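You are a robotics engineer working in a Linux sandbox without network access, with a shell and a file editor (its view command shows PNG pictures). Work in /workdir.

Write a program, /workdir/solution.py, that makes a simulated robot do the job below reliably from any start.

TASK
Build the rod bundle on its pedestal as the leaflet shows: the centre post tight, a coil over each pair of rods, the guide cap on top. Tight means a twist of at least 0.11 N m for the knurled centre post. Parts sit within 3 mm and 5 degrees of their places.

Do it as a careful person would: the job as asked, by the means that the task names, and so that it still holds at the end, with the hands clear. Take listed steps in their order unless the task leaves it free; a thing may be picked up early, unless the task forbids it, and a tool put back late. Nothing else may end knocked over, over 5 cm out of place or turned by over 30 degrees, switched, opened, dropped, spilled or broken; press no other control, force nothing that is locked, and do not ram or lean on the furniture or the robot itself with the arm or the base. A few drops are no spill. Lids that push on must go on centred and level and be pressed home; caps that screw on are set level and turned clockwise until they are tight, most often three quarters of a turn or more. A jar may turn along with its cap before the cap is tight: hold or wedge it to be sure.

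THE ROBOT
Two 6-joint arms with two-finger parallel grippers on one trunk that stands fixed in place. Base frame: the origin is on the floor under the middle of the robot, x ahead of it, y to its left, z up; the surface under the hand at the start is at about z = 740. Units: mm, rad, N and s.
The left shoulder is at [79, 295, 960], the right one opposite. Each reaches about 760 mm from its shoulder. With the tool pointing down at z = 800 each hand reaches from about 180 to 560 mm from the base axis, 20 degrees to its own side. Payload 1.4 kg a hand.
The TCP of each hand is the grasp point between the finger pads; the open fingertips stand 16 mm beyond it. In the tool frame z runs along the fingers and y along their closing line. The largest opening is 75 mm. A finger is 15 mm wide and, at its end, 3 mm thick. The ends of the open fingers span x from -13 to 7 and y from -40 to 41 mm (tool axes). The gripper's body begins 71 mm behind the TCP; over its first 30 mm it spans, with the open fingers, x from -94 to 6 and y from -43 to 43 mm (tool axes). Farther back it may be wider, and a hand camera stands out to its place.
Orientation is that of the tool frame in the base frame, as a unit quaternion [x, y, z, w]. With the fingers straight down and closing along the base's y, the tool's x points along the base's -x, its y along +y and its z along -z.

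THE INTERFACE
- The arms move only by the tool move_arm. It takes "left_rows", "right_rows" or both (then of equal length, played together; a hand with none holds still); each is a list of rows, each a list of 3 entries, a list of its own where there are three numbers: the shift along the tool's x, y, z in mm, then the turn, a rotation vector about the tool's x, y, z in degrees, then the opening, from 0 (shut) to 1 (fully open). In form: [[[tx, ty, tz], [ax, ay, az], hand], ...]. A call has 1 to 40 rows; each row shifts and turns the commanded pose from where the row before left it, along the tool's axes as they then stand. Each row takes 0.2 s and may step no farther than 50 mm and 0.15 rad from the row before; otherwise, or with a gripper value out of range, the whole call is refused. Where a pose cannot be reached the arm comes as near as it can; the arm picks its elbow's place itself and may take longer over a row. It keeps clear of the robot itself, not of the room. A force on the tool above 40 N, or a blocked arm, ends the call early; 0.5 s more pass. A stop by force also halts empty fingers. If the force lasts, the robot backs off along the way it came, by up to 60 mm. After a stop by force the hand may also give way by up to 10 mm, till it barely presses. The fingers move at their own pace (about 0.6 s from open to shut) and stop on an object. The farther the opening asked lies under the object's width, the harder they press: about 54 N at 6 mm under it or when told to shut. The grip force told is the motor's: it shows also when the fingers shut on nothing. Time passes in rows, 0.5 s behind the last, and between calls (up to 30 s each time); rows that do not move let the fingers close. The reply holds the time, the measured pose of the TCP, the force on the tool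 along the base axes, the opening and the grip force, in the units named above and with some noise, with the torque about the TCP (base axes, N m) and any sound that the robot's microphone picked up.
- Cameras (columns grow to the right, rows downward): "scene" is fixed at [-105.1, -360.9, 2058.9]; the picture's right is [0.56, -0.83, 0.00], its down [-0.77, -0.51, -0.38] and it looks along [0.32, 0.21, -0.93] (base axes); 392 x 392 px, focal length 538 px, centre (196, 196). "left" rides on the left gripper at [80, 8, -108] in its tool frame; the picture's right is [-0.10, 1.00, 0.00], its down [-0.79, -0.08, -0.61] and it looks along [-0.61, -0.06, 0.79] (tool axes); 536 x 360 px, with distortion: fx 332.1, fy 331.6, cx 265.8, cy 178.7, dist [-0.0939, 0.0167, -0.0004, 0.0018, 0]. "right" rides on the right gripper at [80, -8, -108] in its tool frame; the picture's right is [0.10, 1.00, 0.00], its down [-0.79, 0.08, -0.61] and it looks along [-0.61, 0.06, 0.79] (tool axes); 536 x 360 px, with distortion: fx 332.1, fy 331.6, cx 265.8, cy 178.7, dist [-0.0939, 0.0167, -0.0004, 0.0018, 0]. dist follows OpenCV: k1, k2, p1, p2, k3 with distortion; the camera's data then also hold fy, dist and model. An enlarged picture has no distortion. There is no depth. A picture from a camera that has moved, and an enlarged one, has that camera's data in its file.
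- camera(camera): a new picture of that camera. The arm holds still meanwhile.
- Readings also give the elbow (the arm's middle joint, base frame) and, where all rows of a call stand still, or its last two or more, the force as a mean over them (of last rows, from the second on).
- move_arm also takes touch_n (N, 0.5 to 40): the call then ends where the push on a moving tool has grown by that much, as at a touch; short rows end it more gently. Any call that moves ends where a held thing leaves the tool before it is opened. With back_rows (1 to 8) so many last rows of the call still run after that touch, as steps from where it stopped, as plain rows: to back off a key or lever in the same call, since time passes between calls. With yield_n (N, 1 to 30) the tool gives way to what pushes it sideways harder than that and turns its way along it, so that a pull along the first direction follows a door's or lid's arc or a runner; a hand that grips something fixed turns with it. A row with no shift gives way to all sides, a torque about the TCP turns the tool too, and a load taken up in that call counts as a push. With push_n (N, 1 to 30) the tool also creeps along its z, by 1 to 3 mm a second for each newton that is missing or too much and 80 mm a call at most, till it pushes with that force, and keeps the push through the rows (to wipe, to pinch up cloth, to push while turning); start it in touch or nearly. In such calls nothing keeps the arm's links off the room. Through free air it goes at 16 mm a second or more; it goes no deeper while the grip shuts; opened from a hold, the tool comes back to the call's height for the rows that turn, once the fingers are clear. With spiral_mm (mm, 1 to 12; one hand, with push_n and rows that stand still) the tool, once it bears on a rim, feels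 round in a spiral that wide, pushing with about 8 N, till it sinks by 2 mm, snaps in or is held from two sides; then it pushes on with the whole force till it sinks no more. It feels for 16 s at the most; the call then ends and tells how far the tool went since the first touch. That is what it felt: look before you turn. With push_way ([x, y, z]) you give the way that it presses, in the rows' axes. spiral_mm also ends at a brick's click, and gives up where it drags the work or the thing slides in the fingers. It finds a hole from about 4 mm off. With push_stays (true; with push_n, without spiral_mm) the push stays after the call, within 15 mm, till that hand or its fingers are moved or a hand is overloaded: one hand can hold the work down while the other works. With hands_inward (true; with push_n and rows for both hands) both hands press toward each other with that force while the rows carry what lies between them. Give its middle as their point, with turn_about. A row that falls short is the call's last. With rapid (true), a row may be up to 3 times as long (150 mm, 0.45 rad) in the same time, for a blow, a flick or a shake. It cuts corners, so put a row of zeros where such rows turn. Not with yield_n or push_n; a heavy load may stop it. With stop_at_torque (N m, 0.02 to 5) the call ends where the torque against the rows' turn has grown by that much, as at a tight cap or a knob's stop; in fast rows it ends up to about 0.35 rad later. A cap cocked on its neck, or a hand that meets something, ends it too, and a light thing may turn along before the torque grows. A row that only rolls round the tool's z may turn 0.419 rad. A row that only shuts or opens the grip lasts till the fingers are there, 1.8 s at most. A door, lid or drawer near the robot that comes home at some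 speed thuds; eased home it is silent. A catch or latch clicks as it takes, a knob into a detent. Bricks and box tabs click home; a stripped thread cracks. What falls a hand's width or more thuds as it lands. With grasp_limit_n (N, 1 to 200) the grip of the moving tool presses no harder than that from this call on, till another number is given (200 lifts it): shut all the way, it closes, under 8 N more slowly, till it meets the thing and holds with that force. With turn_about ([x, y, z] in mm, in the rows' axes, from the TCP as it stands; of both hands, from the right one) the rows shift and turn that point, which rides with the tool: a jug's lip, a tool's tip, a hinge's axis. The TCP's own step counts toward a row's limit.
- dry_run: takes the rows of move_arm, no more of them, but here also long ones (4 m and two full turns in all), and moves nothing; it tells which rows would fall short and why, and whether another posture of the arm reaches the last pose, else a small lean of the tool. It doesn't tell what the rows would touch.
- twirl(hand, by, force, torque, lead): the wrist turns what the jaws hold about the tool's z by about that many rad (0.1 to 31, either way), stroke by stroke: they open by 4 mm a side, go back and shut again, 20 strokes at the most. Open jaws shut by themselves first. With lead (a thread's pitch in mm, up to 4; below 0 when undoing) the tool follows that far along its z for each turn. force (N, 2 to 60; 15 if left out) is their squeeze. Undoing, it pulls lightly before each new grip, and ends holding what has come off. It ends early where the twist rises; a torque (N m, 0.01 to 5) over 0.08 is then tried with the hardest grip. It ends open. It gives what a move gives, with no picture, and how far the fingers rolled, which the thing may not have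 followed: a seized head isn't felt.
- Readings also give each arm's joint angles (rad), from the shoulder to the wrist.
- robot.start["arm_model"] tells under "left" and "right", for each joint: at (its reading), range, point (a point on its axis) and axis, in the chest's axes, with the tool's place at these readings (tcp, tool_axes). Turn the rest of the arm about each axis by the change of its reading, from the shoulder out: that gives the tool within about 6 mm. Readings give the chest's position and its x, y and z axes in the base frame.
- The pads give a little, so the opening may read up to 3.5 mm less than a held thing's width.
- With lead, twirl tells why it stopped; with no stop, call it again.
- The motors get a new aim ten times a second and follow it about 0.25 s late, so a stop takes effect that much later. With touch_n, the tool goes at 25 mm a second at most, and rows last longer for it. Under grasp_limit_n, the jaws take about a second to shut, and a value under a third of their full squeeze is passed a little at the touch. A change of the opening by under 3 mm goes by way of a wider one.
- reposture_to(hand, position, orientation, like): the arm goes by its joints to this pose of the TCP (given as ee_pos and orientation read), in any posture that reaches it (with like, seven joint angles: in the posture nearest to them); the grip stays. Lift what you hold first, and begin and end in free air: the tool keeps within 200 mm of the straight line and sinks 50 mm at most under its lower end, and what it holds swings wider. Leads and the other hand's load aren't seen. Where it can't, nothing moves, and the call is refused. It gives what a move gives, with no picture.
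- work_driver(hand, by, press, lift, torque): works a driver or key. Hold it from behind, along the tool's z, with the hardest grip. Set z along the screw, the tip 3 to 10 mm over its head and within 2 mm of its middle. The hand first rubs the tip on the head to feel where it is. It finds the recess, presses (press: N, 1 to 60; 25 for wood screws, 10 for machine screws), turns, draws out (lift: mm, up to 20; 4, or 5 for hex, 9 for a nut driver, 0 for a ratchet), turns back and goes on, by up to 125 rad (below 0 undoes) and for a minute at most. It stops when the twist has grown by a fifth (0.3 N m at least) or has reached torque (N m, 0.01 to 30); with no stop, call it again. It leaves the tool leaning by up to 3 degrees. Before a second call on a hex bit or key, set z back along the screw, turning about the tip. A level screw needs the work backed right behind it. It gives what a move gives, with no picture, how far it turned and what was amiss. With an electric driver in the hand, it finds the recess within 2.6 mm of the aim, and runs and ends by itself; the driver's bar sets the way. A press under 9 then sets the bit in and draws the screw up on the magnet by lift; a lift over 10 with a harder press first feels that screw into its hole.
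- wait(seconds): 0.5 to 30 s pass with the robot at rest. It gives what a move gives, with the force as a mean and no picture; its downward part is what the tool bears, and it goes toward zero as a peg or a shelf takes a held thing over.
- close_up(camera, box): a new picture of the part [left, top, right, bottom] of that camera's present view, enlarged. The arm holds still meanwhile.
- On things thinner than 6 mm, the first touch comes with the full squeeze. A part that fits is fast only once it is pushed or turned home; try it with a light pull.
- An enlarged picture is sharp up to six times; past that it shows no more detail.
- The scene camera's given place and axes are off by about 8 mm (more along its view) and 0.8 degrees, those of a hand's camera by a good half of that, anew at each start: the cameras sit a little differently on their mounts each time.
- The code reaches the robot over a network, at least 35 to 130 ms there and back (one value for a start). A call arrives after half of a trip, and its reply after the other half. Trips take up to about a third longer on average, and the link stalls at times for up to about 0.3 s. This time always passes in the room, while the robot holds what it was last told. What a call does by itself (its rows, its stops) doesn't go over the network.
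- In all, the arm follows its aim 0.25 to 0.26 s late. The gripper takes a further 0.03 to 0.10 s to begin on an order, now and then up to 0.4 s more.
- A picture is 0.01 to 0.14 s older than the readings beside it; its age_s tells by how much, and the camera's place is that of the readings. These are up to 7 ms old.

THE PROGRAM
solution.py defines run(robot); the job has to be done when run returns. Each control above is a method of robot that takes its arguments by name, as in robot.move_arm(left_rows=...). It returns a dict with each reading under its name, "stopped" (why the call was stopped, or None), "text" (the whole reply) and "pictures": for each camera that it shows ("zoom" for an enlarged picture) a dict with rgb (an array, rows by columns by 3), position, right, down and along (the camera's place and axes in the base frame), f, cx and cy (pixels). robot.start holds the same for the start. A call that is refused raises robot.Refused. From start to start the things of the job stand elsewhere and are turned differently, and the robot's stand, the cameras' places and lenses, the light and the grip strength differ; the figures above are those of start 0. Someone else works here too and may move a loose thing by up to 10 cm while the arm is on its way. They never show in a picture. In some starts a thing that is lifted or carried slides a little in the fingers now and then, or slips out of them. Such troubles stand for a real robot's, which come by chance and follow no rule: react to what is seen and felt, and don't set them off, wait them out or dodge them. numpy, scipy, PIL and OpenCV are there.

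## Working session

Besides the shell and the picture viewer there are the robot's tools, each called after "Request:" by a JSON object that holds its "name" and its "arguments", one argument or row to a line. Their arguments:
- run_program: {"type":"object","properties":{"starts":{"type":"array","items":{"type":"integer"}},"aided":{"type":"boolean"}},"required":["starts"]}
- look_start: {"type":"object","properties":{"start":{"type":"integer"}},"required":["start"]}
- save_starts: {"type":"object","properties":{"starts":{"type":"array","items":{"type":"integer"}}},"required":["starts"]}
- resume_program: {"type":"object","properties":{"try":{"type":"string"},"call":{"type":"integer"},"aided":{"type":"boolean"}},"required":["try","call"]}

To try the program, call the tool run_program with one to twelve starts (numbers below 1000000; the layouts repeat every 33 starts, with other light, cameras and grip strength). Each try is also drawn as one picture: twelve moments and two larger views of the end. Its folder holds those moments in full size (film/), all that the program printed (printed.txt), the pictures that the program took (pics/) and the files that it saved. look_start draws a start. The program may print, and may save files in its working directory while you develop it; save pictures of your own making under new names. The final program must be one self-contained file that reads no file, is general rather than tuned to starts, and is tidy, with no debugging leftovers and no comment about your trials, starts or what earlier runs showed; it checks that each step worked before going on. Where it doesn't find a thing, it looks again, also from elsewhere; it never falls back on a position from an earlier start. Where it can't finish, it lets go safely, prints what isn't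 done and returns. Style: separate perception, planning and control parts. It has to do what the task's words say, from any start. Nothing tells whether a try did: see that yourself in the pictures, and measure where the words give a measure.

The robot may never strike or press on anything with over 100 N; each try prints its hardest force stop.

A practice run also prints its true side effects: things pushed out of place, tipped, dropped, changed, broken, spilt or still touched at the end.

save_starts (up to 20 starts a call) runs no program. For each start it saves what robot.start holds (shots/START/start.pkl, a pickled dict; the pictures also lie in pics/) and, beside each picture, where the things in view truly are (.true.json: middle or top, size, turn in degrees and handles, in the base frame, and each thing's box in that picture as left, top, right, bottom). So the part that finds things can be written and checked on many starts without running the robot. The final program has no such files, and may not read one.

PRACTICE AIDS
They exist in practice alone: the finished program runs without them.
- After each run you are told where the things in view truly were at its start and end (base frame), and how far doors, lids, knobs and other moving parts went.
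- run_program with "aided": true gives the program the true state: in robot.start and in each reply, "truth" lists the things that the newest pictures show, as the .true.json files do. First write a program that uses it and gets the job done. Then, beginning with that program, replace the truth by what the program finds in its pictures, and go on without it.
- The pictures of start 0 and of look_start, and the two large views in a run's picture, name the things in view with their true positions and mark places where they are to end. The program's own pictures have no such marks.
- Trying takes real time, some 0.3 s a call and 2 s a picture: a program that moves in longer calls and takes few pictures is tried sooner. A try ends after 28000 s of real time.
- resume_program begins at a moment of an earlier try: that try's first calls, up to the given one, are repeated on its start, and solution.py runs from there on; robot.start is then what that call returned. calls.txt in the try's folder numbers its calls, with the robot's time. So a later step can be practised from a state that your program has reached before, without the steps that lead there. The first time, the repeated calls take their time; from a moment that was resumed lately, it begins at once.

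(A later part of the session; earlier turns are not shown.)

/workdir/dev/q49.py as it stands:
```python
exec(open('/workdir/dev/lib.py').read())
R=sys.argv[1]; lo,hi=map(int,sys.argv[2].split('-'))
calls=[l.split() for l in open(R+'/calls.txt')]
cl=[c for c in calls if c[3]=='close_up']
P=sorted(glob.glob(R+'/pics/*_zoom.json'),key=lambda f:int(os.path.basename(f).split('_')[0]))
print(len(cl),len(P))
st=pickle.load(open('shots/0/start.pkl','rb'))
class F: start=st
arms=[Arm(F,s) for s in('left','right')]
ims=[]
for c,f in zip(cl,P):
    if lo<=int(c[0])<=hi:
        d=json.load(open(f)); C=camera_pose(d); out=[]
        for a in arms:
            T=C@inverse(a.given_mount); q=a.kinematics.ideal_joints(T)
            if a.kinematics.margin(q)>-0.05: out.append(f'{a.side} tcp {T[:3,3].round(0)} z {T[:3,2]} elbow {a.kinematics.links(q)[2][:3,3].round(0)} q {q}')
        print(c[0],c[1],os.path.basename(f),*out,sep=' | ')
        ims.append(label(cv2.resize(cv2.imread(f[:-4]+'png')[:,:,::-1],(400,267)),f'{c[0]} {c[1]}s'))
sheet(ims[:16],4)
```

Request:
{"name": "run_program", "arguments": {
  "starts": [301,310,314,316,318,319,321,322,324,325]
}}

```text
start 301: the program ran to its end; ended at 1021 s after 492 calls; force stops 0; side effects: none; picture: runs/055_start301/film.png
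truly, at the start (base frame, mm): rod collar middle [277.0, -281.0, 780.0], turned -21.0 degrees; blue-tipped rod middle [386.0, 212.0, 810.0], turned -90.0 degrees; blue-tipped rod middle [386.0, 174.0, 810.0], turned -90.0 degrees; blue-tipped rod middle [386.0, 136.0, 810.0], turned -90.0 degrees; blue-tipped rod middle [386.0, 98.0, 810.0], turned -90.0 degrees; blue-tipped rod middle [430.0, 212.0, 810.0], turned -90.0 degrees; blue-tipped rod middle [430.0, 174.0, 810.0], turned -90.0 degrees; blue-tipped rod middle [430.0, 136.0, 810.0], turned -90.0 degrees; blue-tipped rod middle [430.0, 98.0, 810.0], turned -90.0 degrees; tied copper coil middle [193.0, 129.0, 757.0], turned -138.0 degrees; tied copper coil middle [299.0, 124.0, 765.0], turned -48.0 degrees; tied copper coil middle [224.0, -136.0, 757.0], turned 9.0 degrees; tied copper coil middle [450.0, 272.0, 761.0], turned 180.0 degrees; guide cap middle [525.0, -413.0, 757.0], turned 32.0 degrees; setting pedestal middle [380.0, -60.0, 761.0], turned -90.0 degrees; rod board middle [380.0, 155.0, 753.0], turned -90.0 degrees
truly, at the end (base frame, mm): rod collar middle [380.0, -60.0, 805.0], turned -91.0 degrees; blue-tipped rod middle [371.0, -32.0, 846.0], turned -80.0 degrees; blue-tipped rod middle [351.0, -69.0, 846.0], turned -56.0 degrees; blue-tipped rod middle [370.0, -88.0, 846.0], turned -169.0 degrees; blue-tipped rod middle [389.0, -89.0, 846.0], turned -151.0 degrees; blue-tipped rod middle [352.0, -50.0, 846.0], turned 178.0 degrees; blue-tipped rod middle [390.0, -32.0, 846.0], turned -106.0 degrees; blue-tipped rod middle [409.0, -51.0, 846.0], turned -92.0 degrees; blue-tipped rod middle [408.0, -70.0, 846.0], turned -60.0 degrees; tied copper coil middle [184.0, 44.0, 757.0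], turned -144.0 degrees; tied copper coil middle [407.0, -59.0, 823.0], turned -180.0 degrees; tied copper coil middle [380.0, -34.0, 823.0], turned -87.0 degrees; tied copper coil middle [380.0, -87.0, 823.0], turned 88.0 degrees; guide cap middle [525.0, -413.0, 757.0], turned 32.0 degrees; knurled centre post middle [380.0, -60.0, 858.0], turned 77.0 degrees; collar board middle [362.0, -272.0, 749.0], turned -97.0 degrees
Setback: the hand came too near the robot's body
Setback: the coil had to be pushed clear
Setback: the coil had to be pushed clear
Setback: the coil is out of the fingers' reach
Setback: the coil is out of the fingers' reach
Setback: the coil is out of the fingers' reach
Setback: the coil is out of the fingers' reach
Setback: the coil is out of the fingers' reach
Setback: the coil is out of the fingers' reach
Stopped: the coil is out of the fingers' reach.  Not done: fitting the coils, fitting the cap, the last check.

start 310: the program ran to its end; ended at 979 s after 567 calls; force stops 0; side effects: none; picture: runs/055_start310/film.png
truly, at the start (base frame, mm): rod collar middle [422.0, -271.0, 781.0], turned -87.0 degrees; blue-tipped rod middle [446.0, 151.0, 810.0], turned -89.0 degrees; blue-tipped rod middle [446.0, 113.0, 810.0], turned -89.0 degrees; blue-tipped rod middle [447.0, 75.0, 810.0], turned -89.0 degrees; blue-tipped rod middle [448.0, 37.0, 810.0], turned -89.0 degrees; blue-tipped rod middle [490.0, 152.0, 810.0], turned -89.0 degrees; blue-tipped rod middle [490.0, 114.0, 810.0], turned -89.0 degrees; blue-tipped rod middle [491.0, 76.0, 810.0], turned -89.0 degrees; blue-tipped rod middle [492.0, 38.0, 810.0], turned -89.0 degrees; tied copper coil middle [450.0, 340.0, 757.0], turned 78.0 degrees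; tied copper coil middle [279.0, 284.0, 757.0], turned 62.0 degrees; tied copper coil middle [395.0, 100.0, 765.0], turned 23.0 degrees; tied copper coil middle [307.0, -98.0, 757.0], turned 81.0 degrees; guide cap middle [351.0, -518.0, 757.0], turned 128.0 degrees; knurled centre post middle [302.0, -367.0, 772.0], turned -95.0 degrees; setting pedestal middle [430.0, -110.0, 761.0], turned -90.0 degrees
truly, at the end (base frame, mm): rod collar middle [430.0, -110.0, 805.0], turned -90.0 degrees; blue-tipped rod middle [458.0, -100.0, 846.0], turned -105.0 degrees; blue-tipped rod middle [401.0, -119.0, 846.0], turned -135.0 degrees; blue-tipped rod middle [458.0, -120.0, 846.0], turned -103.0 degrees; blue-tipped rod middle [440.0, -138.0, 846.0], turned -147.0 degrees; blue-tipped rod middle [440.0, -82.0, 846.0], turned -40.0 degrees; blue-tipped rod middle [402.0, -100.0, 846.0], turned -91.0 degrees; blue-tipped rod middle [420.0, -81.0, 846.0], turned -123.0 degrees; blue-tipped rod middle [420.0, -137.0, 846.0], turned -178.0 degrees; tied copper coil middle [431.0, -83.0, 823.0], turned 90.0 degrees; tied copper coil middle [430.0, -136.0, 823.0], turned 86.0 degrees; tied copper coil middle [458.0, -110.0, 823.0], turned 0.0 degrees; tied copper coil middle [402.0, -109.0, 823.0], turned -1.0 degrees; guide cap middle [430.0, -109.0, 907.0], turned 179.0 degrees; knurled centre post middle [430.0, -110.0, 858.0], turned -5.0 degrees; collar board middle [448.0, -328.0, 749.0], turned -94.0 degrees
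Setback: stopped in row 3 (right hand): the held thing left the tool; the commanded pose is now the measured one
Setback: the coil isn't seen where it was
Setback: the coil isn't where it was
The rod bundle is built.

start 314: the program ran to its end; ended at 930 s after 500 calls; force stops 0; side effects: none; picture: runs/055_start314/film.png
truly, at the start (base frame, mm): rod collar middle [538.0, -497.0, 772.0], turned 50.0 degrees; blue-tipped rod middle [436.0, 162.0, 810.0], turned -90.0 degrees; blue-tipped rod middle [436.0, 124.0, 810.0], turned -90.0 degrees; blue-tipped rod middle [436.0, 86.0, 810.0], turned -90.0 degrees; blue-tipped rod middle [436.0, 48.0, 810.0], turned -90.0 degrees; blue-tipped rod middle [480.0, 162.0, 810.0], turned -90.0 degrees; blue-tipped rod middle [480.0, 124.0, 810.0], turned -90.0 degrees; blue-tipped rod middle [480.0, 86.0, 810.0], turned -90.0 degrees; blue-tipped rod middle [480.0, 48.0, 810.0], turned -90.0 degrees; tied copper coil middle [299.0, -94.0, 757.0], turned 169.0 degrees; tied copper coil middle [265.0, 107.0, 757.0], turned 17.0 degrees; tied copper coil middle [642.0, 165.0, 757.0], turned -51.0 degrees; tied copper coil middle [398.0, 329.0, 757.0], turned -7.0 degrees; guide cap middle [338.0, -299.0, 762.0], turned -82.0 degrees; knurled centre post middle [565.0, -327.0, 764.0], turned 88.0 degrees; setting pedestal middle [430.0, -110.0, 761.0], turned -90.0 degrees
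truly, at the end (base frame, mm): rod collar middle [430.0, -110.0, 805.0], turned 90.0 degrees; blue-tipped rod middle [458.0, -100.0, 846.0], turned -102.0 degrees; blue-tipped rod middle [401.0, -119.0, 846.0], turned -133.0 degrees; blue-tipped rod middle [458.0, -120.0, 846.0], turned -44.0 degrees; blue-tipped rod middle [440.0, -138.0, 846.0], turned -147.0 degrees; blue-tipped rod middle [440.0, -81.0, 846.0], turned -43.0 degrees; blue-tipped rod middle [402.0, -100.0, 846.0], turned -90.0 degrees; blue-tipped rod middle [420.0, -81.0, 846.0], turned -132.0 degrees; blue-tipped rod middle [420.0, -138.0, 846.0], turned -179.0 degrees; tied copper coil middle [460.0, -111.0, 823.0], turned -179.0 degrees; tied copper coil middle [403.0, -111.0, 823.0], turned 2.0 degrees; tied copper coil middle [429.0, -140.0, 823.0], turned -89.0 degrees; tied copper coil middle [430.0, -80.0, 823.0], turned -90.0 degrees; guide cap middle [430.0, -111.0, 907.0], turned 0.0 degrees; knurled centre post middle [430.0, -110.0, 858.0], turned 165.0 degrees; collar board middle [443.0, -330.0, 749.0], turned -97.0 degrees
Setback: stopped in row 11 (right hand): the held thing left the tool; the commanded pose is now the measured one
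Setback: the coil isn't where it was
The rod bundle is built.

start 316: the program ran to its end; ended at 965 s after 536 calls; force stops 0; side effects: none; picture: runs/055_start316/film.png
truly, at the start (base frame, mm): rod collar middle [378.0, -503.0, 772.0], turned 7.0 degrees; blue-tipped rod middle [495.0, 160.0, 810.0], turned -86.0 degrees; blue-tipped rod middle [498.0, 122.0, 810.0], turned -86.0 degrees; blue-tipped rod middle [501.0, 84.0, 810.0], turned -86.0 degrees; blue-tipped rod middle [504.0, 46.0, 810.0], turned -86.0 degrees; blue-tipped rod middle [539.0, 163.0, 810.0], turned -86.0 degrees; blue-tipped rod middle [542.0, 125.0, 810.0], turned -86.0 degrees; blue-tipped rod middle [545.0, 87.0, 810.0], turned -86.0 degrees; blue-tipped rod middle [548.0, 49.0, 810.0], turned -86.0 degrees; tied copper coil middle [343.0, 151.0, 757.0], turned 95.0 degrees; tied copper coil middle [334.0, -16.0, 757.0], turned -149.0 degrees; tied copper coil middle [334.0, 60.0, 757.0], turned -38.0 degrees; tied copper coil middle [348.0, -99.0, 757.0], turned -45.0 degrees; guide cap middle [683.0, -391.0, 757.0], turned -54.0 degrees; knurled centre post middle [351.0, -236.0, 772.0], turned -30.0 degrees; setting pedestal middle [480.0, -110.0, 761.0], turned -90.0 degrees
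truly, at the end (base frame, mm): rod collar middle [480.0, -110.0, 805.0], turned 90.0 degrees; blue-tipped rod middle [509.0, -100.0, 846.0], turned -101.0 degrees; blue-tipped rod middle [471.0, -138.0, 846.0], turned -101.0 degrees; blue-tipped rod middle [490.0, -138.0, 846.0], turned -56.0 degrees; blue-tipped rod middle [509.0, -120.0, 846.0], turned -24.0 degrees; blue-tipped rod middle [490.0, -82.0, 846.0], turned -34.0 degrees; blue-tipped rod middle [452.0, -120.0, 846.0], turned -34.0 degrees; blue-tipped rod middle [471.0, -82.0, 846.0], turned 12.0 degrees; blue-tipped rod middle [452.0, -100.0, 846.0], turned -146.0 degrees; tied copper coil middle [507.0, -109.0, 823.0], turned 1.0 degrees; tied copper coil middle [478.0, -83.0, 823.0], turned 90.0 degrees; tied copper coil middle [479.0, -137.0, 823.0], turned 89.0 degrees; tied copper coil middle [453.0, -111.0, 823.0], turned 1.0 degrees; guide cap middle [481.0, -109.0, 907.0], turned 0.0 degrees; knurled centre post middle [480.0, -110.0, 858.0], turned -59.0 degrees; collar board middle [480.0, -325.0, 749.0], turned -90.0 degrees
The rod bundle is built.

start 318: the program ran to its end; ended at 907 s after 484 calls; force stops 0; side effects: none; picture: runs/055_start318/film.png
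truly, at the start (base frame, mm): rod collar middle [325.0, -366.0, 772.0], turned -23.0 degrees; blue-tipped rod middle [486.0, 212.0, 810.0], turned -90.0 degrees; blue-tipped rod middle [486.0, 174.0, 810.0], turned -90.0 degrees; blue-tipped rod middle [486.0, 136.0, 810.0], turned -90.0 degrees; blue-tipped rod middle [486.0, 98.0, 810.0], turned -90.0 degrees; blue-tipped rod middle [530.0, 212.0, 810.0], turned -90.0 degrees; blue-tipped rod middle [530.0, 174.0, 810.0], turned -90.0 degrees; blue-tipped rod middle [530.0, 136.0, 810.0], turned -90.0 degrees; tied copper coil middle [553.0, 301.0, 757.0], turned 84.0 degrees; tied copper coil middle [536.0, 358.0, 757.0], turned 92.0 degrees; tied copper coil middle [342.0, 223.0, 757.0], turned -31.0 degrees; tied copper coil middle [446.0, 240.0, 765.0], turned 31.0 degrees; guide cap middle [588.0, -358.0, 764.0], turned -132.0 degrees; knurled centre post middle [508.0, -154.0, 766.0], turned -19.0 degrees; rod board middle [480.0, 155.0, 753.0], turned -90.0 degrees; setting pedestal middle [480.0, -60.0, 761.0], turned -90.0 degrees
truly, at the end (base frame, mm): rod collar middle [480.0, -60.0, 805.0], turned 90.0 degrees; blue-tipped rod middle [508.0, -50.0, 846.0], turned -103.0 degrees; blue-tipped rod middle [470.0, -88.0, 846.0], turned -93.0 degrees; blue-tipped rod middle [490.0, -88.0, 846.0], turned -122.0 degrees; blue-tipped rod middle [508.0, -70.0, 846.0], turned -48.0 degrees; blue-tipped rod middle [490.0, -31.0, 846.0], turned -59.0 degrees; blue-tipped rod middle [451.0, -70.0, 846.0], turned -60.0 degrees; blue-tipped rod middle [470.0, -31.0, 846.0], turned -4.0 degrees; tied copper coil middle [481.0, -32.0, 823.0], turned -88.0 degrees; tied copper coil middle [452.0, -59.0, 823.0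], turned -2.0 degrees; tied copper coil middle [507.0, -61.0, 823.0], turned 1.0 degrees; tied copper coil middle [479.0, -88.0, 823.0], turned 89.0 degrees; guide cap middle [480.0, -59.0, 907.0], turned -90.0 degrees; knurled centre post middle [480.0, -60.0, 858.0], turned -140.0 degrees; collar board middle [499.0, -290.0, 749.0], turned -92.0 degrees; rod board middle [481.0, 155.0, 753.0], turned -90.0 degrees
Setback: the collar isn't where it was
Setback: the rack isn't seen clearly
The rod bundle is built.

start 319: the program ran to its end; ended at 928 s after 506 calls; force stops 0; side effects: none; picture: runs/055_start319/film.png
truly, at the start (base frame, mm): rod collar middle [392.0, -191.0, 780.0], turned 179.0 degrees; blue-tipped rod middle [454.0, 271.0, 810.0], turned -94.0 degrees; blue-tipped rod middle [451.0, 233.0, 810.0], turned -94.0 degrees; blue-tipped rod middle [449.0, 195.0, 810.0], turned -94.0 degrees; blue-tipped rod middle [446.0, 157.0, 810.0], turned -94.0 degrees; blue-tipped rod middle [498.0, 268.0, 810.0], turned -94.0 degrees; blue-tipped rod middle [495.0, 230.0, 810.0], turned -94.0 degrees; blue-tipped rod middle [493.0, 192.0, 810.0], turned -94.0 degrees; blue-tipped rod middle [490.0, 154.0, 810.0], turned -94.0 degrees; tied copper coil middle [302.0, 25.0, 757.0], turned 94.0 degrees; tied copper coil middle [291.0, 212.0, 757.0], turned 152.0 degrees; tied copper coil middle [308.0, -91.0, 757.0], turned 78.0 degrees; tied copper coil middle [262.0, 127.0, 757.0], turned -176.0 degrees; guide cap middle [481.0, -321.0, 765.0], turned -52.0 degrees; knurled centre post middle [303.0, -153.0, 772.0], turned 157.0 degrees; setting pedestal middle [430.0, -10.0, 761.0], turned -90.0 degrees
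truly, at the end (base frame, mm): rod collar middle [430.0, -10.0, 805.0], turned 179.0 degrees; blue-tipped rod middle [402.0, -19.0, 846.0], turned -142.0 degrees; blue-tipped rod middle [440.0, 18.0, 846.0], turned -61.0 degrees; blue-tipped rod middle [459.0, -1.0, 846.0], turned -108.0 degrees; blue-tipped rod middle [459.0, -20.0, 846.0], turned -81.0 degrees; blue-tipped rod middle [421.0, 19.0, 846.0], turned -170.0 degrees; blue-tipped rod middle [402.0, 0.0, 846.0], turned 173.0 degrees; blue-tipped rod middle [440.0, -38.0, 846.0], turned -35.0 degrees; tied copper coil middle [431.0, -40.0, 823.0], turned 89.0 degrees; tied copper coil middle [403.0, -10.0, 823.0], turned -1.0 degrees; tied copper coil middle [458.0, -11.0, 823.0], turned 0.0 degrees; tied copper coil middle [429.0, 16.0, 823.0], turned -88.0 degrees; guide cap middle [431.0, -10.0, 907.0], turned 0.0 degrees; knurled centre post middle [430.0, -10.0, 858.0], turned -156.0 degrees; rod board middle [444.0, 215.0, 753.0], turned -94.0 degrees; collar board middle [437.0, -241.0, 749.0], turned -89.0 degrees
Setback: the coil isn't seen where it was
Setback: the coil isn't where it was
The rod bundle is built.

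start 321: the program ran to its end; ended at 1029 s after 550 calls; force stops 0; side effects: none; picture: runs/055_start321/film.png
truly, at the start (base frame, mm): rod collar middle [508.0, -323.0, 780.0], turned -131.0 degrees; blue-tipped rod middle [436.0, 262.0, 810.0], turned -90.0 degrees; blue-tipped rod middle [436.0, 224.0, 810.0], turned -90.0 degrees; blue-tipped rod middle [436.0, 186.0, 810.0], turned -90.0 degrees; blue-tipped rod middle [436.0, 148.0, 810.0], turned -90.0 degrees; blue-tipped rod middle [480.0, 262.0, 810.0], turned -90.0 degrees; blue-tipped rod middle [480.0, 224.0, 810.0], turned -90.0 degrees; blue-tipped rod middle [480.0, 186.0, 810.0], turned -90.0 degrees; blue-tipped rod middle [480.0, 148.0, 810.0], turned -90.0 degrees; tied copper coil middle [543.0, 188.0, 750.0], turned -174.0 degrees; tied copper coil middle [390.0, 437.0, 757.0], turned 105.0 degrees; tied copper coil middle [318.0, 203.0, 757.0], turned -83.0 degrees; tied copper coil middle [317.0, 112.0, 757.0], turned -21.0 degrees; guide cap middle [287.0, -163.0, 757.0], turned 2.0 degrees; knurled centre post middle [473.0, -161.0, 780.0], turned 177.0 degrees; setting pedestal middle [430.0, -10.0, 761.0], turned -90.0 degrees
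truly, at the end (base frame, mm): rod collar middle [430.0, -10.0, 805.0], turned -91.0 degrees; blue-tipped rod middle [402.0, -19.0, 846.0], turned -136.0 degrees; blue-tipped rod middle [440.0, 18.0, 846.0], turned -57.0 degrees; blue-tipped rod middle [459.0, -1.0, 846.0], turned -106.0 degrees; blue-tipped rod middle [458.0, -20.0, 846.0], turned -80.0 degrees; blue-tipped rod middle [421.0, 18.0, 846.0], turned -14.0 degrees; blue-tipped rod middle [420.0, -38.0, 846.0], turned -12.0 degrees; blue-tipped rod middle [439.0, -39.0, 846.0], turned -47.0 degrees; tied copper coil middle [403.0, -11.0, 823.0], turned -179.0 degrees; tied copper coil middle [430.0, 17.0, 823.0], turned 90.0 degrees; tied copper coil middle [428.0, -39.0, 823.0], turned -90.0 degrees; tied copper coil middle [457.0, -11.0, 823.0], turned 0.0 degrees; guide cap middle [431.0, -10.0, 907.0], turned 90.0 degrees; knurled centre post middle [430.0, -10.0, 858.0], turned -177.0 degrees; rod board middle [430.0, 205.0, 753.0], turned -90.0 degrees; collar board middle [447.0, -249.0, 749.0], turned -92.0 degrees
Setback: the coil isn't seen where it was
The rod bundle is built.

start 322: the program ran to its end; ended at 890 s after 520 calls; force stops 0; side effects: none; picture: runs/055_start322/film.png
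truly, at the start (base frame, mm): rod collar middle [384.0, -221.0, 772.0], turned -10.0 degrees; blue-tipped rod middle [519.0, 206.0, 810.0], turned -86.0 degrees; blue-tipped rod middle [521.0, 168.0, 810.0], turned -86.0 degrees; blue-tipped rod middle [524.0, 130.0, 810.0], turned -86.0 degrees; blue-tipped rod middle [527.0, 92.0, 810.0], turned -86.0 degrees; blue-tipped rod middle [562.0, 209.0, 810.0], turned -86.0 degrees; blue-tipped rod middle [565.0, 171.0, 810.0], turned -86.0 degrees; blue-tipped rod middle [568.0, 133.0, 810.0], turned -86.0 degrees; blue-tipped rod middle [570.0, 95.0, 810.0], turned -86.0 degrees; tied copper coil middle [360.0, 265.0, 757.0], turned -105.0 degrees; tied copper coil middle [583.0, 382.0, 757.0], turned 74.0 degrees; tied copper coil middle [388.0, 16.0, 757.0], turned 18.0 degrees; tied copper coil middle [438.0, 100.0, 765.0], turned 97.0 degrees; guide cap middle [580.0, -331.0, 765.0], turned 140.0 degrees; knurled centre post middle [485.0, -399.0, 780.0], turned -100.0 degrees; rod board middle [517.0, 148.0, 753.0], turned -86.0 degrees
truly, at the end (base frame, mm): rod collar middle [530.0, -60.0, 805.0], turned 0.0 degrees; blue-tipped rod middle [558.0, -50.0, 846.0], turned -100.0 degrees; blue-tipped rod middle [520.0, -88.0, 846.0], turned -79.0 degrees; blue-tipped rod middle [540.0, -88.0, 846.0], turned -77.0 degrees; blue-tipped rod middle [558.0, -70.0, 846.0], turned -74.0 degrees; blue-tipped rod middle [540.0, -32.0, 846.0], turned -56.0 degrees; blue-tipped rod middle [501.0, -70.0, 846.0], turned -56.0 degrees; blue-tipped rod middle [520.0, -31.0, 846.0], turned -11.0 degrees; blue-tipped rod middle [501.0, -50.0, 846.0], turned -84.0 degrees; tied copper coil middle [500.0, -60.0, 823.0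], turned -178.0 degrees; tied copper coil middle [530.0, -33.0, 823.0], turned 90.0 degrees; tied copper coil middle [559.0, -62.0, 823.0], turned 0.0 degrees; tied copper coil middle [529.0, -86.0, 823.0], turned 90.0 degrees; guide cap middle [530.0, -60.0, 907.0], turned 180.0 degrees; knurled centre post middle [530.0, -60.0, 858.0], turned -41.0 degrees; collar board middle [545.0, -302.0, 749.0], turned -86.0 degrees
The rod bundle is built.

start 324: the program ran to its end; ended at 783 s after 429 calls; force stops 0; side effects: none; picture: runs/055_start324/film.png
truly, at the start (base frame, mm): rod collar middle [241.0, -468.0, 772.0], turned -162.0 degrees; blue-tipped rod middle [386.0, 112.0, 810.0], turned -90.0 degrees; blue-tipped rod middle [386.0, 74.0, 810.0], turned -90.0 degrees; blue-tipped rod middle [386.0, 36.0, 810.0], turned -90.0 degrees; blue-tipped rod middle [386.0, -2.0, 810.0], turned -90.0 degrees; blue-tipped rod middle [430.0, 112.0, 810.0], turned -90.0 degrees; blue-tipped rod middle [430.0, 74.0, 810.0], turned -90.0 degrees; blue-tipped rod middle [430.0, 36.0, 810.0], turned -90.0 degrees; blue-tipped rod middle [430.0, -2.0, 810.0], turned -90.0 degrees; tied copper coil middle [513.0, 254.0, 757.0], turned 92.0 degrees; tied copper coil middle [496.0, 198.0, 757.0], turned -78.0 degrees; tied copper coil middle [262.0, -153.0, 757.0], turned 81.0 degrees; tied copper coil middle [221.0, 57.0, 757.0], turned 146.0 degrees; guide cap middle [411.0, -500.0, 765.0], turned -97.0 degrees; knurled centre post middle [327.0, -298.0, 780.0], turned 38.0 degrees; rod board middle [380.0, 55.0, 753.0], turned -90.0 degrees
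truly, at the end (base frame, mm): rod collar middle [380.0, -160.0, 805.0], turned 179.0 degrees; blue-tipped rod middle [391.0, -132.0, 846.0], turned 146.0 degrees; blue-tipped rod middle [352.0, -169.0, 846.0], turned -151.0 degrees; blue-tipped rod middle [409.0, -170.0, 846.0], turned -167.0 degrees; blue-tipped rod middle [390.0, -188.0, 846.0], turned -169.0 degrees; blue-tipped rod middle [371.0, -132.0, 846.0], turned -136.0 degrees; blue-tipped rod middle [352.0, -150.0, 846.0], turned -168.0 degrees; blue-tipped rod middle [409.0, -150.0, 846.0], turned 86.0 degrees; blue-tipped rod middle [371.0, -188.0, 846.0], turned 177.0 degrees; tied copper coil middle [380.0, -131.0, 823.0], turned 92.0 degrees; tied copper coil middle [351.0, -162.0, 823.0], turned -1.0 degrees; tied copper coil middle [408.0, -159.0, 823.0], turned 0.0 degrees; tied copper coil middle [379.0, -187.0, 823.0], turned 90.0 degrees; guide cap middle [382.0, -160.0, 907.0], turned 0.0 degrees; knurled centre post middle [380.0, -160.0, 858.0], turned 124.0 degrees; collar board middle [383.0, -396.0, 749.0], turned -91.0 degrees
The rod bundle is built.

start 325: the program ran to its end; ended at 832 s after 478 calls; force stops 0; side effects: none; picture: runs/055_start325/film.png
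truly, at the start (base frame, mm): rod collar middle [256.0, -354.0, 772.0], turned 69.0 degrees; blue-tipped rod middle [386.0, 212.0, 810.0], turned -90.0 degrees; blue-tipped rod middle [386.0, 174.0, 810.0], turned -90.0 degrees; blue-tipped rod middle [386.0, 136.0, 810.0], turned -90.0 degrees; blue-tipped rod middle [386.0, 98.0, 810.0], turned -90.0 degrees; blue-tipped rod middle [430.0, 212.0, 810.0], turned -90.0 degrees; blue-tipped rod middle [430.0, 174.0, 810.0], turned -90.0 degrees; blue-tipped rod middle [430.0, 136.0, 810.0], turned -90.0 degrees; blue-tipped rod middle [430.0, 98.0, 810.0], turned -90.0 degrees; tied copper coil middle [493.0, 208.0, 750.0], turned 11.0 degrees; tied copper coil middle [229.0, 172.0, 757.0], turned 78.0 degrees; tied copper coil middle [252.0, -50.0, 757.0], turned 140.0 degrees; tied copper coil middle [596.0, 238.0, 757.0], turned -7.0 degrees; guide cap middle [241.0, -142.0, 757.0], turned -173.0 degrees; knurled centre post middle [395.0, -382.0, 780.0], turned -31.0 degrees; setting pedestal middle [380.0, -60.0, 761.0], turned -90.0 degrees
truly, at the end (base frame, mm): rod collar middle [380.0, -60.0, 805.0], turned 179.0 degrees; blue-tipped rod middle [370.0, -88.0, 846.0], turned -2.0 degrees; blue-tipped rod middle [390.0, -32.0, 846.0], turned -136.0 degrees; blue-tipped rod middle [351.0, -69.0, 846.0], turned -56.0 degrees; blue-tipped rod middle [389.0, -88.0, 846.0], turned -169.0 degrees; blue-tipped rod middle [408.0, -51.0, 846.0], turned -93.0 degrees; blue-tipped rod middle [370.0, -32.0, 846.0], turned -77.0 degrees; blue-tipped rod middle [352.0, -50.0, 846.0], turned -93.0 degrees; blue-tipped rod middle [408.0, -70.0, 846.0], turned -57.0 degrees; tied copper coil middle [353.0, -59.0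, 823.0], turned -1.0 degrees; tied copper coil middle [382.0, -32.0, 823.0], turned 90.0 degrees; tied copper coil middle [378.0, -89.0, 823.0], turned -91.0 degrees; tied copper coil middle [407.0, -60.0, 823.0], turned 1.0 degrees; guide cap middle [380.0, -59.0, 907.0], turned 179.0 degrees; knurled centre post middle [380.0, -60.0, 858.0], turned 42.0 degrees; collar board middle [396.0, -292.0, 749.0], turned -89.0 degrees
Setback: the post isn't where it was
The rod bundle is built.
```

```bash
cd /workdir && cmp solution.py final_v5.py && echo same; python - <<'E'
import glob,os,cv2,numpy as np
rows=[]
for r in ('318','319','321'):
    P=sorted(glob.glob(f'/workdir/runs/055_start{r}/pics/*_zoom.png'),key=lambda f:int(os.path.basename(f).split('_')[0]))[-8:]
    ims=[cv2.resize(cv2.imread(f),(420,280),interpolation=cv2.INTER_AREA) for f in P]
    for im in ims: cv2.putText(im,r,(4,18),0,0.6,(0,255,255),2)
    rows+=[np.hstack(ims[:4]),np.hstack(ims[4:])]
cv2.imwrite('/workdir/v/a.png',np.vstack(rows))
E
python dev/q49.py runs/055_start301 395-440 | cut -c1-200; cp v/a.png v/c.png; python - <<'E'
import glob,os,cv2,numpy as np
rows=[]
for r in ('318','319','321'):
    P=sorted(glob.glob(f'/workdir/runs/055_start{r}/pics/*_zoom.png'),key=lambda f:int(os.path.basename(f).split('_')[0]))[-8:]
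    ims=[cv2.resize(cv2.imread(f),(420,280),interpolation=cv2.INTER_AREA) for f in P]
    for im in ims: cv2.putText(im,r,(4,18),0,0.6,(0,255,255),2)
    rows+=[np.hstack(ims[:4]),np.hstack(ims[4:])]
cv2.imwrite('/workdir/v/b.png',np.vstack(rows))
E
```

```text
same
119 119
397 | 769.4 | 446_zoom.json | left tcp [252.  28. 805.] z [-0.01  0.13 -0.99] elbow [ 151.  142. 1168.] q [ 1.05  0.66  1.7   0.91  1.62 -0.54]
399 | 772.1 | 449_zoom.json | left tcp [252.  38. 775.] z [-0.03  0.16 -0.99] elbow [ 159.  132. 1158.] q [ 1.04  0.72  1.73  0.83  1.63 -0.55]
405 | 788.3 | 455_zoom.json | right tcp [246.  55. 827.] z [ 0.02  0.22 -0.97] elbow [ 133. -155. 1183.] q [ 1.1   0.57  1.7   0.66  1.49 -0.45]
415 | 801.6 | 465_zoom.json | right tcp [380. -18. 965.] z [ 0.03  0.2  -0.98] elbow [ 182. -187. 1180.] q [ 0.75  0.59  1.11  1.28  1.44 -0.8 ]
423 | 818.3 | 474_zoom.json | left tcp [313.   7. 899.] z [ 0.39 -0.2  -0.9 ] elbow [ 114.  233. 1216.] q [0.89 0.25 1.89 0.58 1.75 0.4 ] | right tcp [312.   8. 899.] z [ 0.39 -0.2  -0.9 ] elbow [ 136
426 | 828.2 | 477_zoom.json | left tcp [261. 163. 848.] z [-0.06 -0.23 -0.97] elbow [  79.  287. 1224.] q [ 0.61  0.01  2.34  0.7   1.35 -1.19]
431 | 850.6 | 482_zoom.json | left tcp [188. 153. 793.] z [-0.57 -0.1  -0.82] elbow [ 215.  213. 1172.] q [0.51 0.64 2.09 0.91 1.2  0.12]
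440 | 863.4 | 492_zoom.json | left tcp [310. 101. 890.] z [-0.45 -0.28 -0.85] elbow [ 224.  238. 1174.] q [0.36 0.63 1.58 1.3  1.14 0.78]
```

View /workdir/v/b.png

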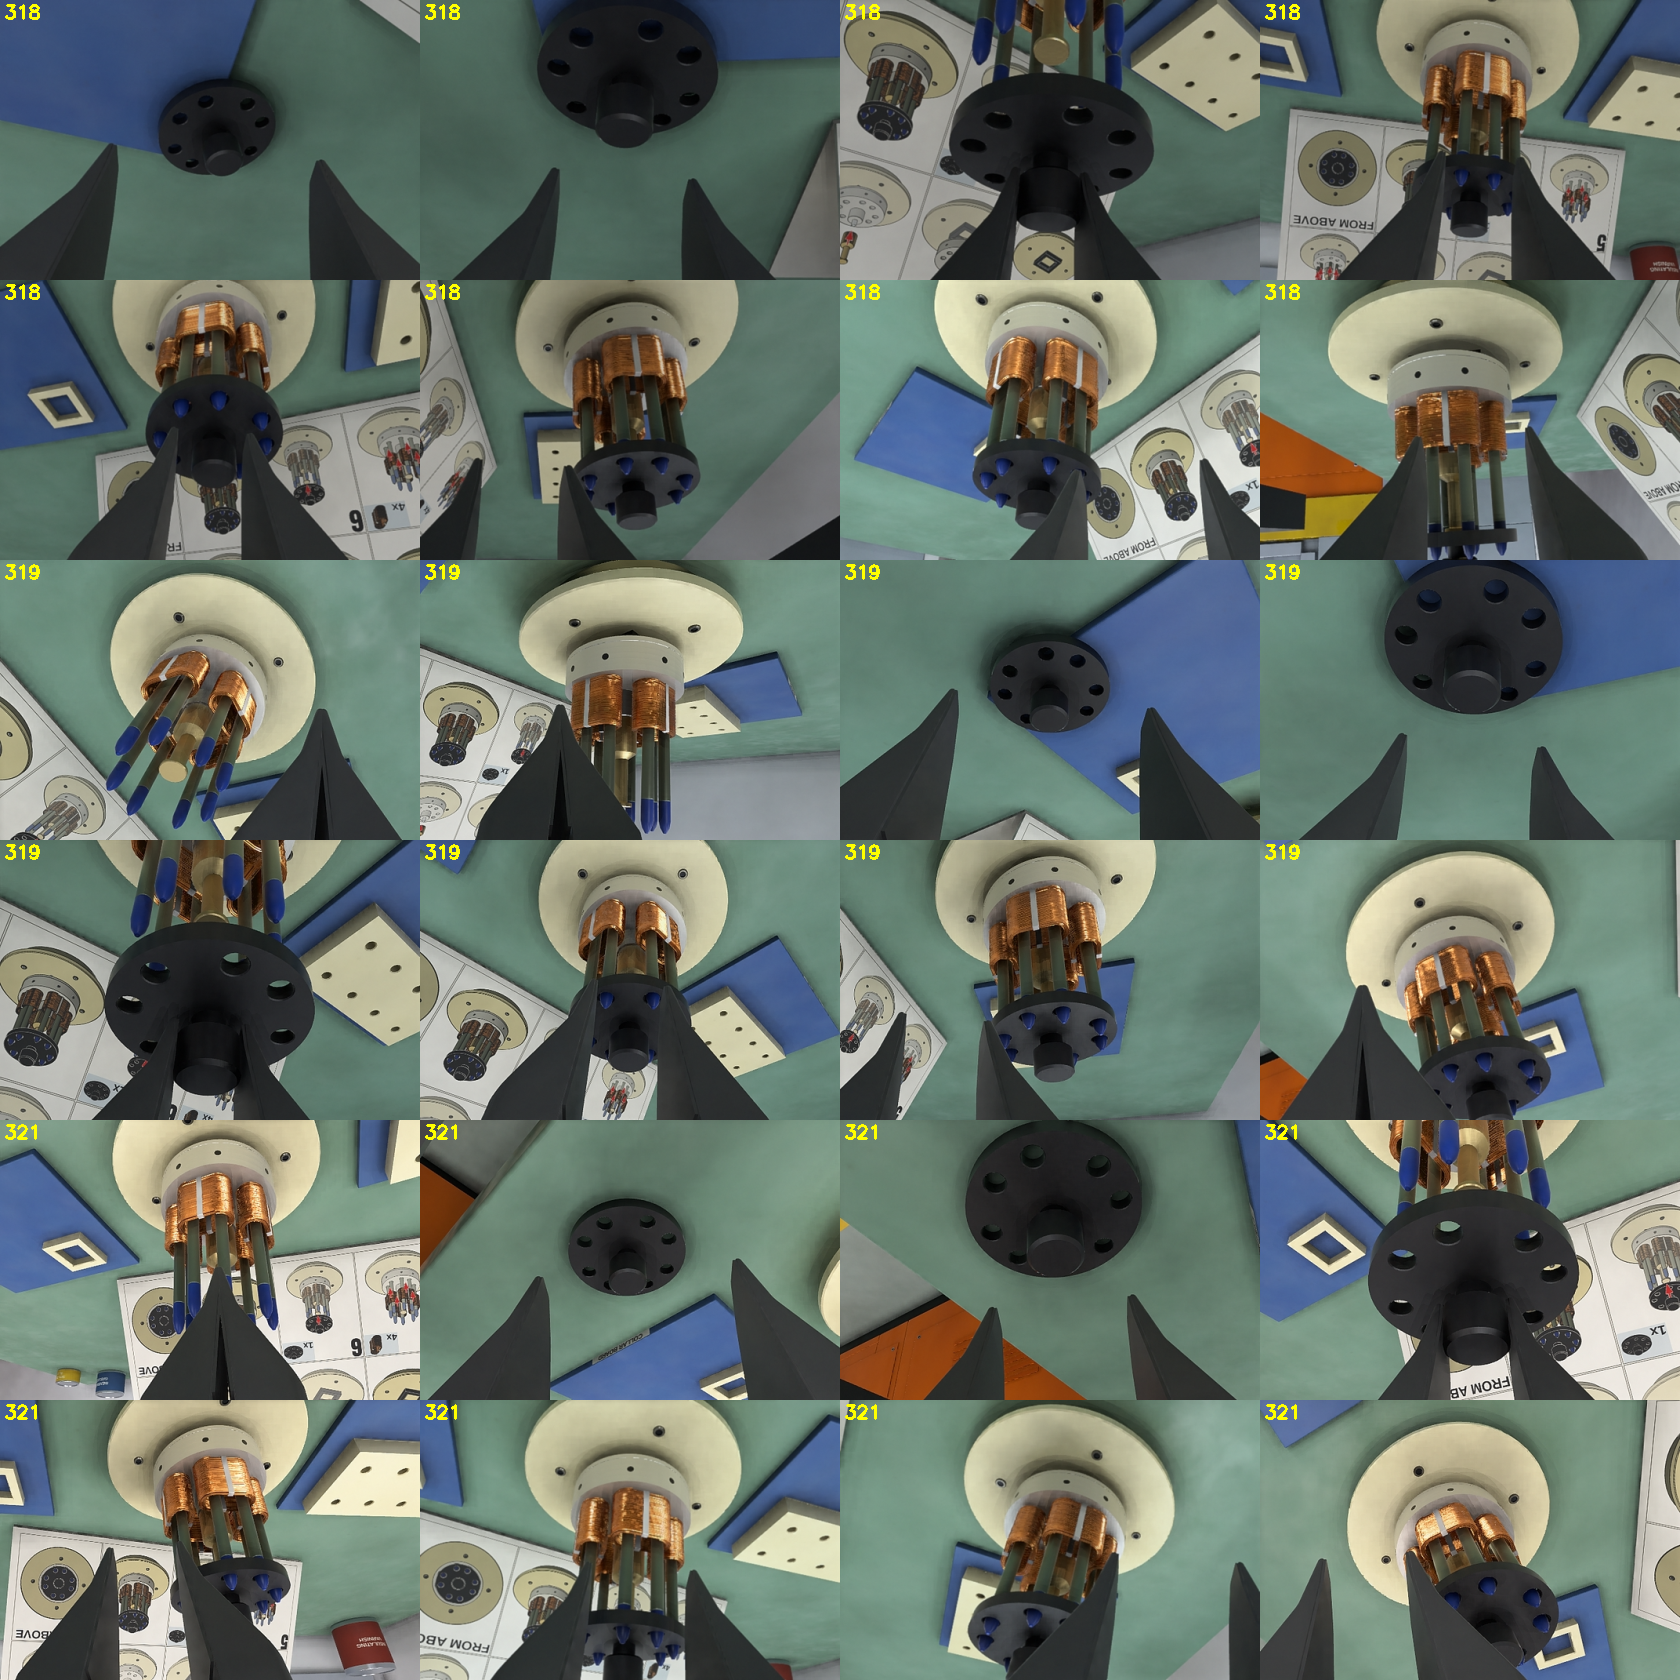

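```bash
cd /workdir && sed -n 424,462p runs/055_start301/calls.txt | tr '\n' ';'; echo; python dev/q49.py runs/055_start301 424-470 | cut -c1-150; for r in runs/051_start202 runs/054_start268; do echo $r; cat $r/printed.txt | head -3; python dev/q49.py $r 380-470 | grep -E "tcp \[ ?(1[5-9][0-9]|2[0-2][0-9])\." | cut -c1-150; done;  python dev/q49.py runs/055_start301 424-470 >/dev/null; sed -n '/^def plan_push/,/^def plan_correction/p;/^def plan_freeing/,/^def side_view/p' src/f_planning.py
```

```text
424 823.9 s move_arm;425 828.1 s move_arm;426 828.2 s close_up;427 835.6 s move_arm;428 837.2 s move_arm;429 848.8 s move_arm;430 850.4 s move_arm;431 850.6 s close_up;432 852.1 s move_arm;433 853.0 s move_arm;434 853.8 s move_arm;435 856.3 s move_arm;436 857.2 s move_arm;437 858.4 s move_arm;438 860.1 s move_arm;439 863.2 s move_arm;440 863.4 s close_up;441 865.9 s move_arm;442 866.1 s close_up;443 878.3 s move_arm;444 880.3 s move_arm;445 880.5 s close_up;446 882.0 s move_arm;447 882.9 s move_arm;448 885.3 s move_arm;449 886.2 s move_arm;450 887.5 s move_arm;451 889.1 s move_arm;452 894.0 s move_arm;453 899.4 s move_arm;454 899.5 s close_up;455 906.0 s move_arm;456 911.2 s move_arm;457 911.3 s close_up;458 919.2 s move_arm;459 919.3 s close_up;460 928.5 s move_arm;461 928.6 s close_up;462 930.3 s move_arm;
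119 119
426 | 828.2 | 477_zoom.json | left tcp [261. 163. 848.] z [-0.06 -0.23 -0.97] elbow [  79.  287. 1224.] q [ 0.61  0.01  2.34  0.7   1.35 -1.19]
431 | 850.6 | 482_zoom.json | left tcp [188. 153. 793.] z [-0.57 -0.1  -0.82] elbow [ 215.  213. 1172.] q [0.51 0.64 2.09 0.91 1.2  0.12]
440 | 863.4 | 492_zoom.json | left tcp [310. 101. 890.] z [-0.45 -0.28 -0.85] elbow [ 224.  238. 1174.] q [0.36 0.63 1.58 1.3  1.14 0.78]
442 | 866.1 | 494_zoom.json | left tcp [253.  35. 870.] z [-0.5  -0.16 -0.85] elbow [ 209.  191. 1166.] q [0.63 0.67 1.58 1.23 1.13 0.8 ]
445 | 880.5 | 497_zoom.json | left tcp [188. 109. 790.] z [-0.65 -0.49 -0.59] elbow [ 203.  213. 1179.] q [ 0.55  0.59  2.15  0.87  0.72 -1.3 ]
454 | 899.5 | 506_zoom.json | left tcp [259.  97. 898.] z [-0.24  0.08 -0.97] elbow [ 165.  220. 1199.] q [0.65 0.44 1.69 1.25 1.49 0.68] | right tcp 
457 | 911.3 | 510_zoom.json | left tcp [258.  31. 868.] z [-0.35 -0.31 -0.89] elbow [ 128.  226. 1211.] q [ 0.82  0.31  1.92  0.93  1.09 -1.65]
459 | 919.3 | 512_zoom.json | left tcp [186. 155. 924.] z [-0.01 -0.46 -0.89] elbow [ -23.  371. 1190.] q [ 0.7  -0.51  2.44  0.9   1.2  -0.84]
461 | 928.6 | 514_zoom.json | left tcp [214.  50. 902.] z [-0.07 -0.01 -1.  ] elbow [ 117.  230. 1215.] q [0.88 0.27 1.85 1.06 1.51 0.75] | right tcp 
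463 | 930.4 | 516_zoom.json | left tcp [217.  46. 906.] z [-0.06 -0.02 -1.  ] elbow [ 118.  229. 1214.] q [0.88 0.28 1.82 1.07 1.51 0.76] | right tcp 
465 | 933.3 | 518_zoom.json | left tcp [246. 118. 888.] z [-0.47 -0.22 -0.86] elbow [ 183.  246. 1198.] q [0.42 0.45 1.87 1.21 1.17 0.7 ]
467 | 936.5 | 520_zoom.json | left tcp [226.  84. 873.] z [-0.3   0.05 -0.95] elbow [ 161.  206. 1196.] q [0.75 0.46 1.78 1.15 1.41 0.44] | right tcp 
469 | 943.5 | 522_zoom.json | left tcp [217.  45. 909.] z [-0.06 -0.02 -1.  ] elbow [ 117.  230. 1214.] q [0.88 0.27 1.81 1.08 1.51 0.75] | right tcp 
runs/051_start202
Setback: the coil had to be pushed clear
The rod bundle is built.
404 | 811.9 | 452_zoom.json | left tcp [190. 156. 790.] z [-0.56 -0.16 -0.82] elbow [ 200.  253. 1191.] q [0.32 0.51 2.32 0.84 1.24 1.55]
413 | 826.3 | 461_zoom.json | left tcp [206. 177. 949.] z [-0.05 -0.02 -1.  ] elbow [  44.  309. 1221.] q [ 0.52 -0.14  2.1   1.23  1.52  0.65]
418 | 856.2 | 467_zoom.json | left tcp [199.  82. 819.] z [-0.12  0.09 -0.99] elbow [ 141.  203. 1202.] q [0.88 0.41 2.04 0.84 1.54 0.65] | right tcp 
runs/054_start268
Setback: the hand came too near the robot's body
Setback: the coil is out of the fingers' reach
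Setback: the coil is out of the fingers' reach
383 | 750.8 | 432_zoom.json | left tcp [ 225. -143.  833.] z [-0.17 -0.08 -0.98] elbow [ 177.   91. 1106.] q [1.06 0.98 1.   1.17 1.38 1.19] | right t
439 | 872.0 | 490_zoom.json | left tcp [227. 232. 922.] z [-0.03 -0.01 -1.  ] elbow [  42.  309. 1221.] q [ 0.48 -0.15  2.2   1.12  1.55 -0.48]
441 | 882.1 | 493_zoom.json | left tcp [220. 196. 893.] z [-0.04 -0.04 -1.  ] elbow [  58.  301. 1223.] q [ 0.42 -0.08  2.27  0.98  1.52  0.49]
443 | 885.1 | 495_zoom.json | left tcp [228.  73. 866.] z [-0.51 -0.01 -0.86] elbow [ 200.  189. 1171.] q [0.67 0.64 1.65 1.28 1.24 0.5 ] | right tcp 
445 | 892.5 | 497_zoom.json | left tcp [225. 195. 899.] z [-0.03 -0.04 -1.  ] elbow [  59.  300. 1223.] q [ 0.42 -0.08  2.24  1.    1.52  0.49]
450 | 913.7 | 502_zoom.json | left tcp [214. 144. 912.] z [-0.01  0.06 -1.  ] elbow [  74.  288. 1224.] q [ 0.68 -0.01  2.11  1.08  1.61  0.75] | righ
456 | 939.8 | 509_zoom.json | left tcp [216. 147. 913.] z [-0.02  0.06 -1.  ] elbow [  76.  287. 1224.] q [0.67 0.   2.1  1.09 1.61 0.74] | right tcp 
459 | 948.6 | 512_zoom.json | left tcp [229.  65. 952.] z [-0.26 -0.14 -0.96] elbow [ 124.  250. 1217.] q [0.67 0.23 1.76 1.28 1.3  0.99]
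461 | 955.5 | 514_zoom.json | left tcp [224. 196. 897.] z [-0.03 -0.04 -1.  ] elbow [  58.  301. 1223.] q [ 0.42 -0.08  2.25  0.99  1.52  0.49]
466 | 974.7 | 519_zoom.json | left tcp [214. 141. 912.] z [-0.01  0.05 -1.  ] elbow [  76.  287. 1224.] q [0.69 0.   2.1  1.09 1.6  0.76] | right tcp 
468 | 977.0 | 521_zoom.json | left tcp [174. 140. 929.] z [ 0.21 -0.01 -0.98] elbow [  27.  345. 1213.] q [ 0.93 -0.29  2.26  1.04  1.73  0.78] | righ
470 | 979.6 | 523_zoom.json | left tcp [207.  47. 962.] z [-0.25  0.07 -0.97] elbow [ 137.  213. 1206.] q [0.85 0.37 1.53 1.47 1.43 0.86] | right tcp 
def plan_push(scene, arms, part, point, way, length):
    """The best way for shut fingers to push a part so far, along a level line through a point of it."""
    yaw, pitch, lean = grid(np.arange(0, 360, 20), np.arange(-45, 76, 15), np.arange(-45, 46, 15))
    hands = shift(point) @ hand_down(yaw * DEG, pitch * DEG) @ turn("x", lean * DEG) @ shift(-TIP)
    pushes = [Push()]
    for arm in arms:
        tools = shift(-way * (part.shape.size + 20)) @ hands[arm.kinematics.margin(arm.kinematics.joints(hands)) > 0]
        fingers = arm.gripper.spheres(0.0)
        fingers = fingers[fingers[:, 2] > -15]
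        for _ in range(12 if len(tools) else 0):
            centres = apply(tools, fingers[:, :3])
            gaps = part.distance(centres) - fingers[:, 3]
            tools = shift(np.outer(gaps.min(1), way)) @ tools
        if len(tools):
            contacts = centres[np.arange(len(tools)), gaps.argmin(1)]
            costs = (np.linalg.norm(np.cross(contacts - point, way), axis=1) / 2.5) ** 2 + 10 * abs(gaps.min(1))
            costs += working_costs(scene, arm, shift(-RUN_UP * way) @ tools, np.array([0, 20, LIFT]), 0.0, part)
            costs += sight_costs(scene, arm, rise(20.0) @ shift(-RUN_UP * way) @ tools, part.middle, part)
            for along in np.linspace(0, length, 2 + int(length / 20))[1:]:
                good = np.flatnonzero(costs < 60)
                q = arm.kinematics.joints(shift(along * way) @ tools[good])
                free = scene.gap_to_things(hand_spheres(arm, q, 0.0), [part]) > 1
                costs[good] += np.where(free & (arm.kinematics.margin(q) > 0.05), 0, 60)
            if costs.min() < 60:
                pushes.append(Push(costs.min(), arm, tools[np.argmin(costs)], way, length))
    return min(pushes, key=lambda push: push.cost)


def plan_correction(scene, arms, seat, extra):
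def plan_freeing(scene, arms, part):
    """A push or a pull that takes a part away from what hems it in or hangs over it.

    A long part may first be pushed along itself."""
    spheres, options = part.shape.spheres(part.pose) + (0, 0, 3, 0), []
    overhead = np.maximum(spheres, (-np.inf, -np.inf, TABLE_Z + PEDESTAL.HEIGHT - PEDESTAL.PLATE / 2, 0))
    for way in circle(1, (0, 0, 0), 12):
        moves = shift(np.outer(np.arange(0, 61, 4), way))
        gaps = np.transpose([scene.gap_to_things(carried(moves, level), [part]) for level in (spheres, overhead)])
        reach = min(distance(part.middle + 60 * way, arm.kinematics.base) for arm in arms)
        if all(gaps.min(0) > np.minimum(gaps[0], 0) - 2.5):
            options.append((np.mean(3 * (gaps[0] - gaps.min(0)) - gaps[-1]) + max(reach - 480, 0) / 5, way, 60.0))
    options, pushes = sorted(options, key=lambda option: option[0])[:6], [Push()]
    if part.shape is ROD and part.middle[2] < TABLE_Z + 8:
        pushes += [replace(pull, cost=pull.cost - 40) for arm in arms for pull in plan_pulls(scene, arm, part)]
    if part.shape in (ROD, POST) and part.middle[2] < TABLE_Z + 14:
        options += [(60 - length, sign * unit(part.pose[:3, 2] * (1, 1, 0)), length)
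                    for sign in (1, -1) for length in (14.0, 20.0, 30.0, 45.0)]
    for cost, way, length in options:
        push = plan_push(scene, arms, part, np.r_[part.middle[:2], max(part.middle[2], TABLE_Z + 6)], way, length)
        pushes.append(replace(push, cost=push.cost + cost))
    return min(pushes, key=lambda push: push.cost)


def side_view(scene, arm, thing, point, unlike, slant=0.7, ranges=(190, 240, 320)):
```

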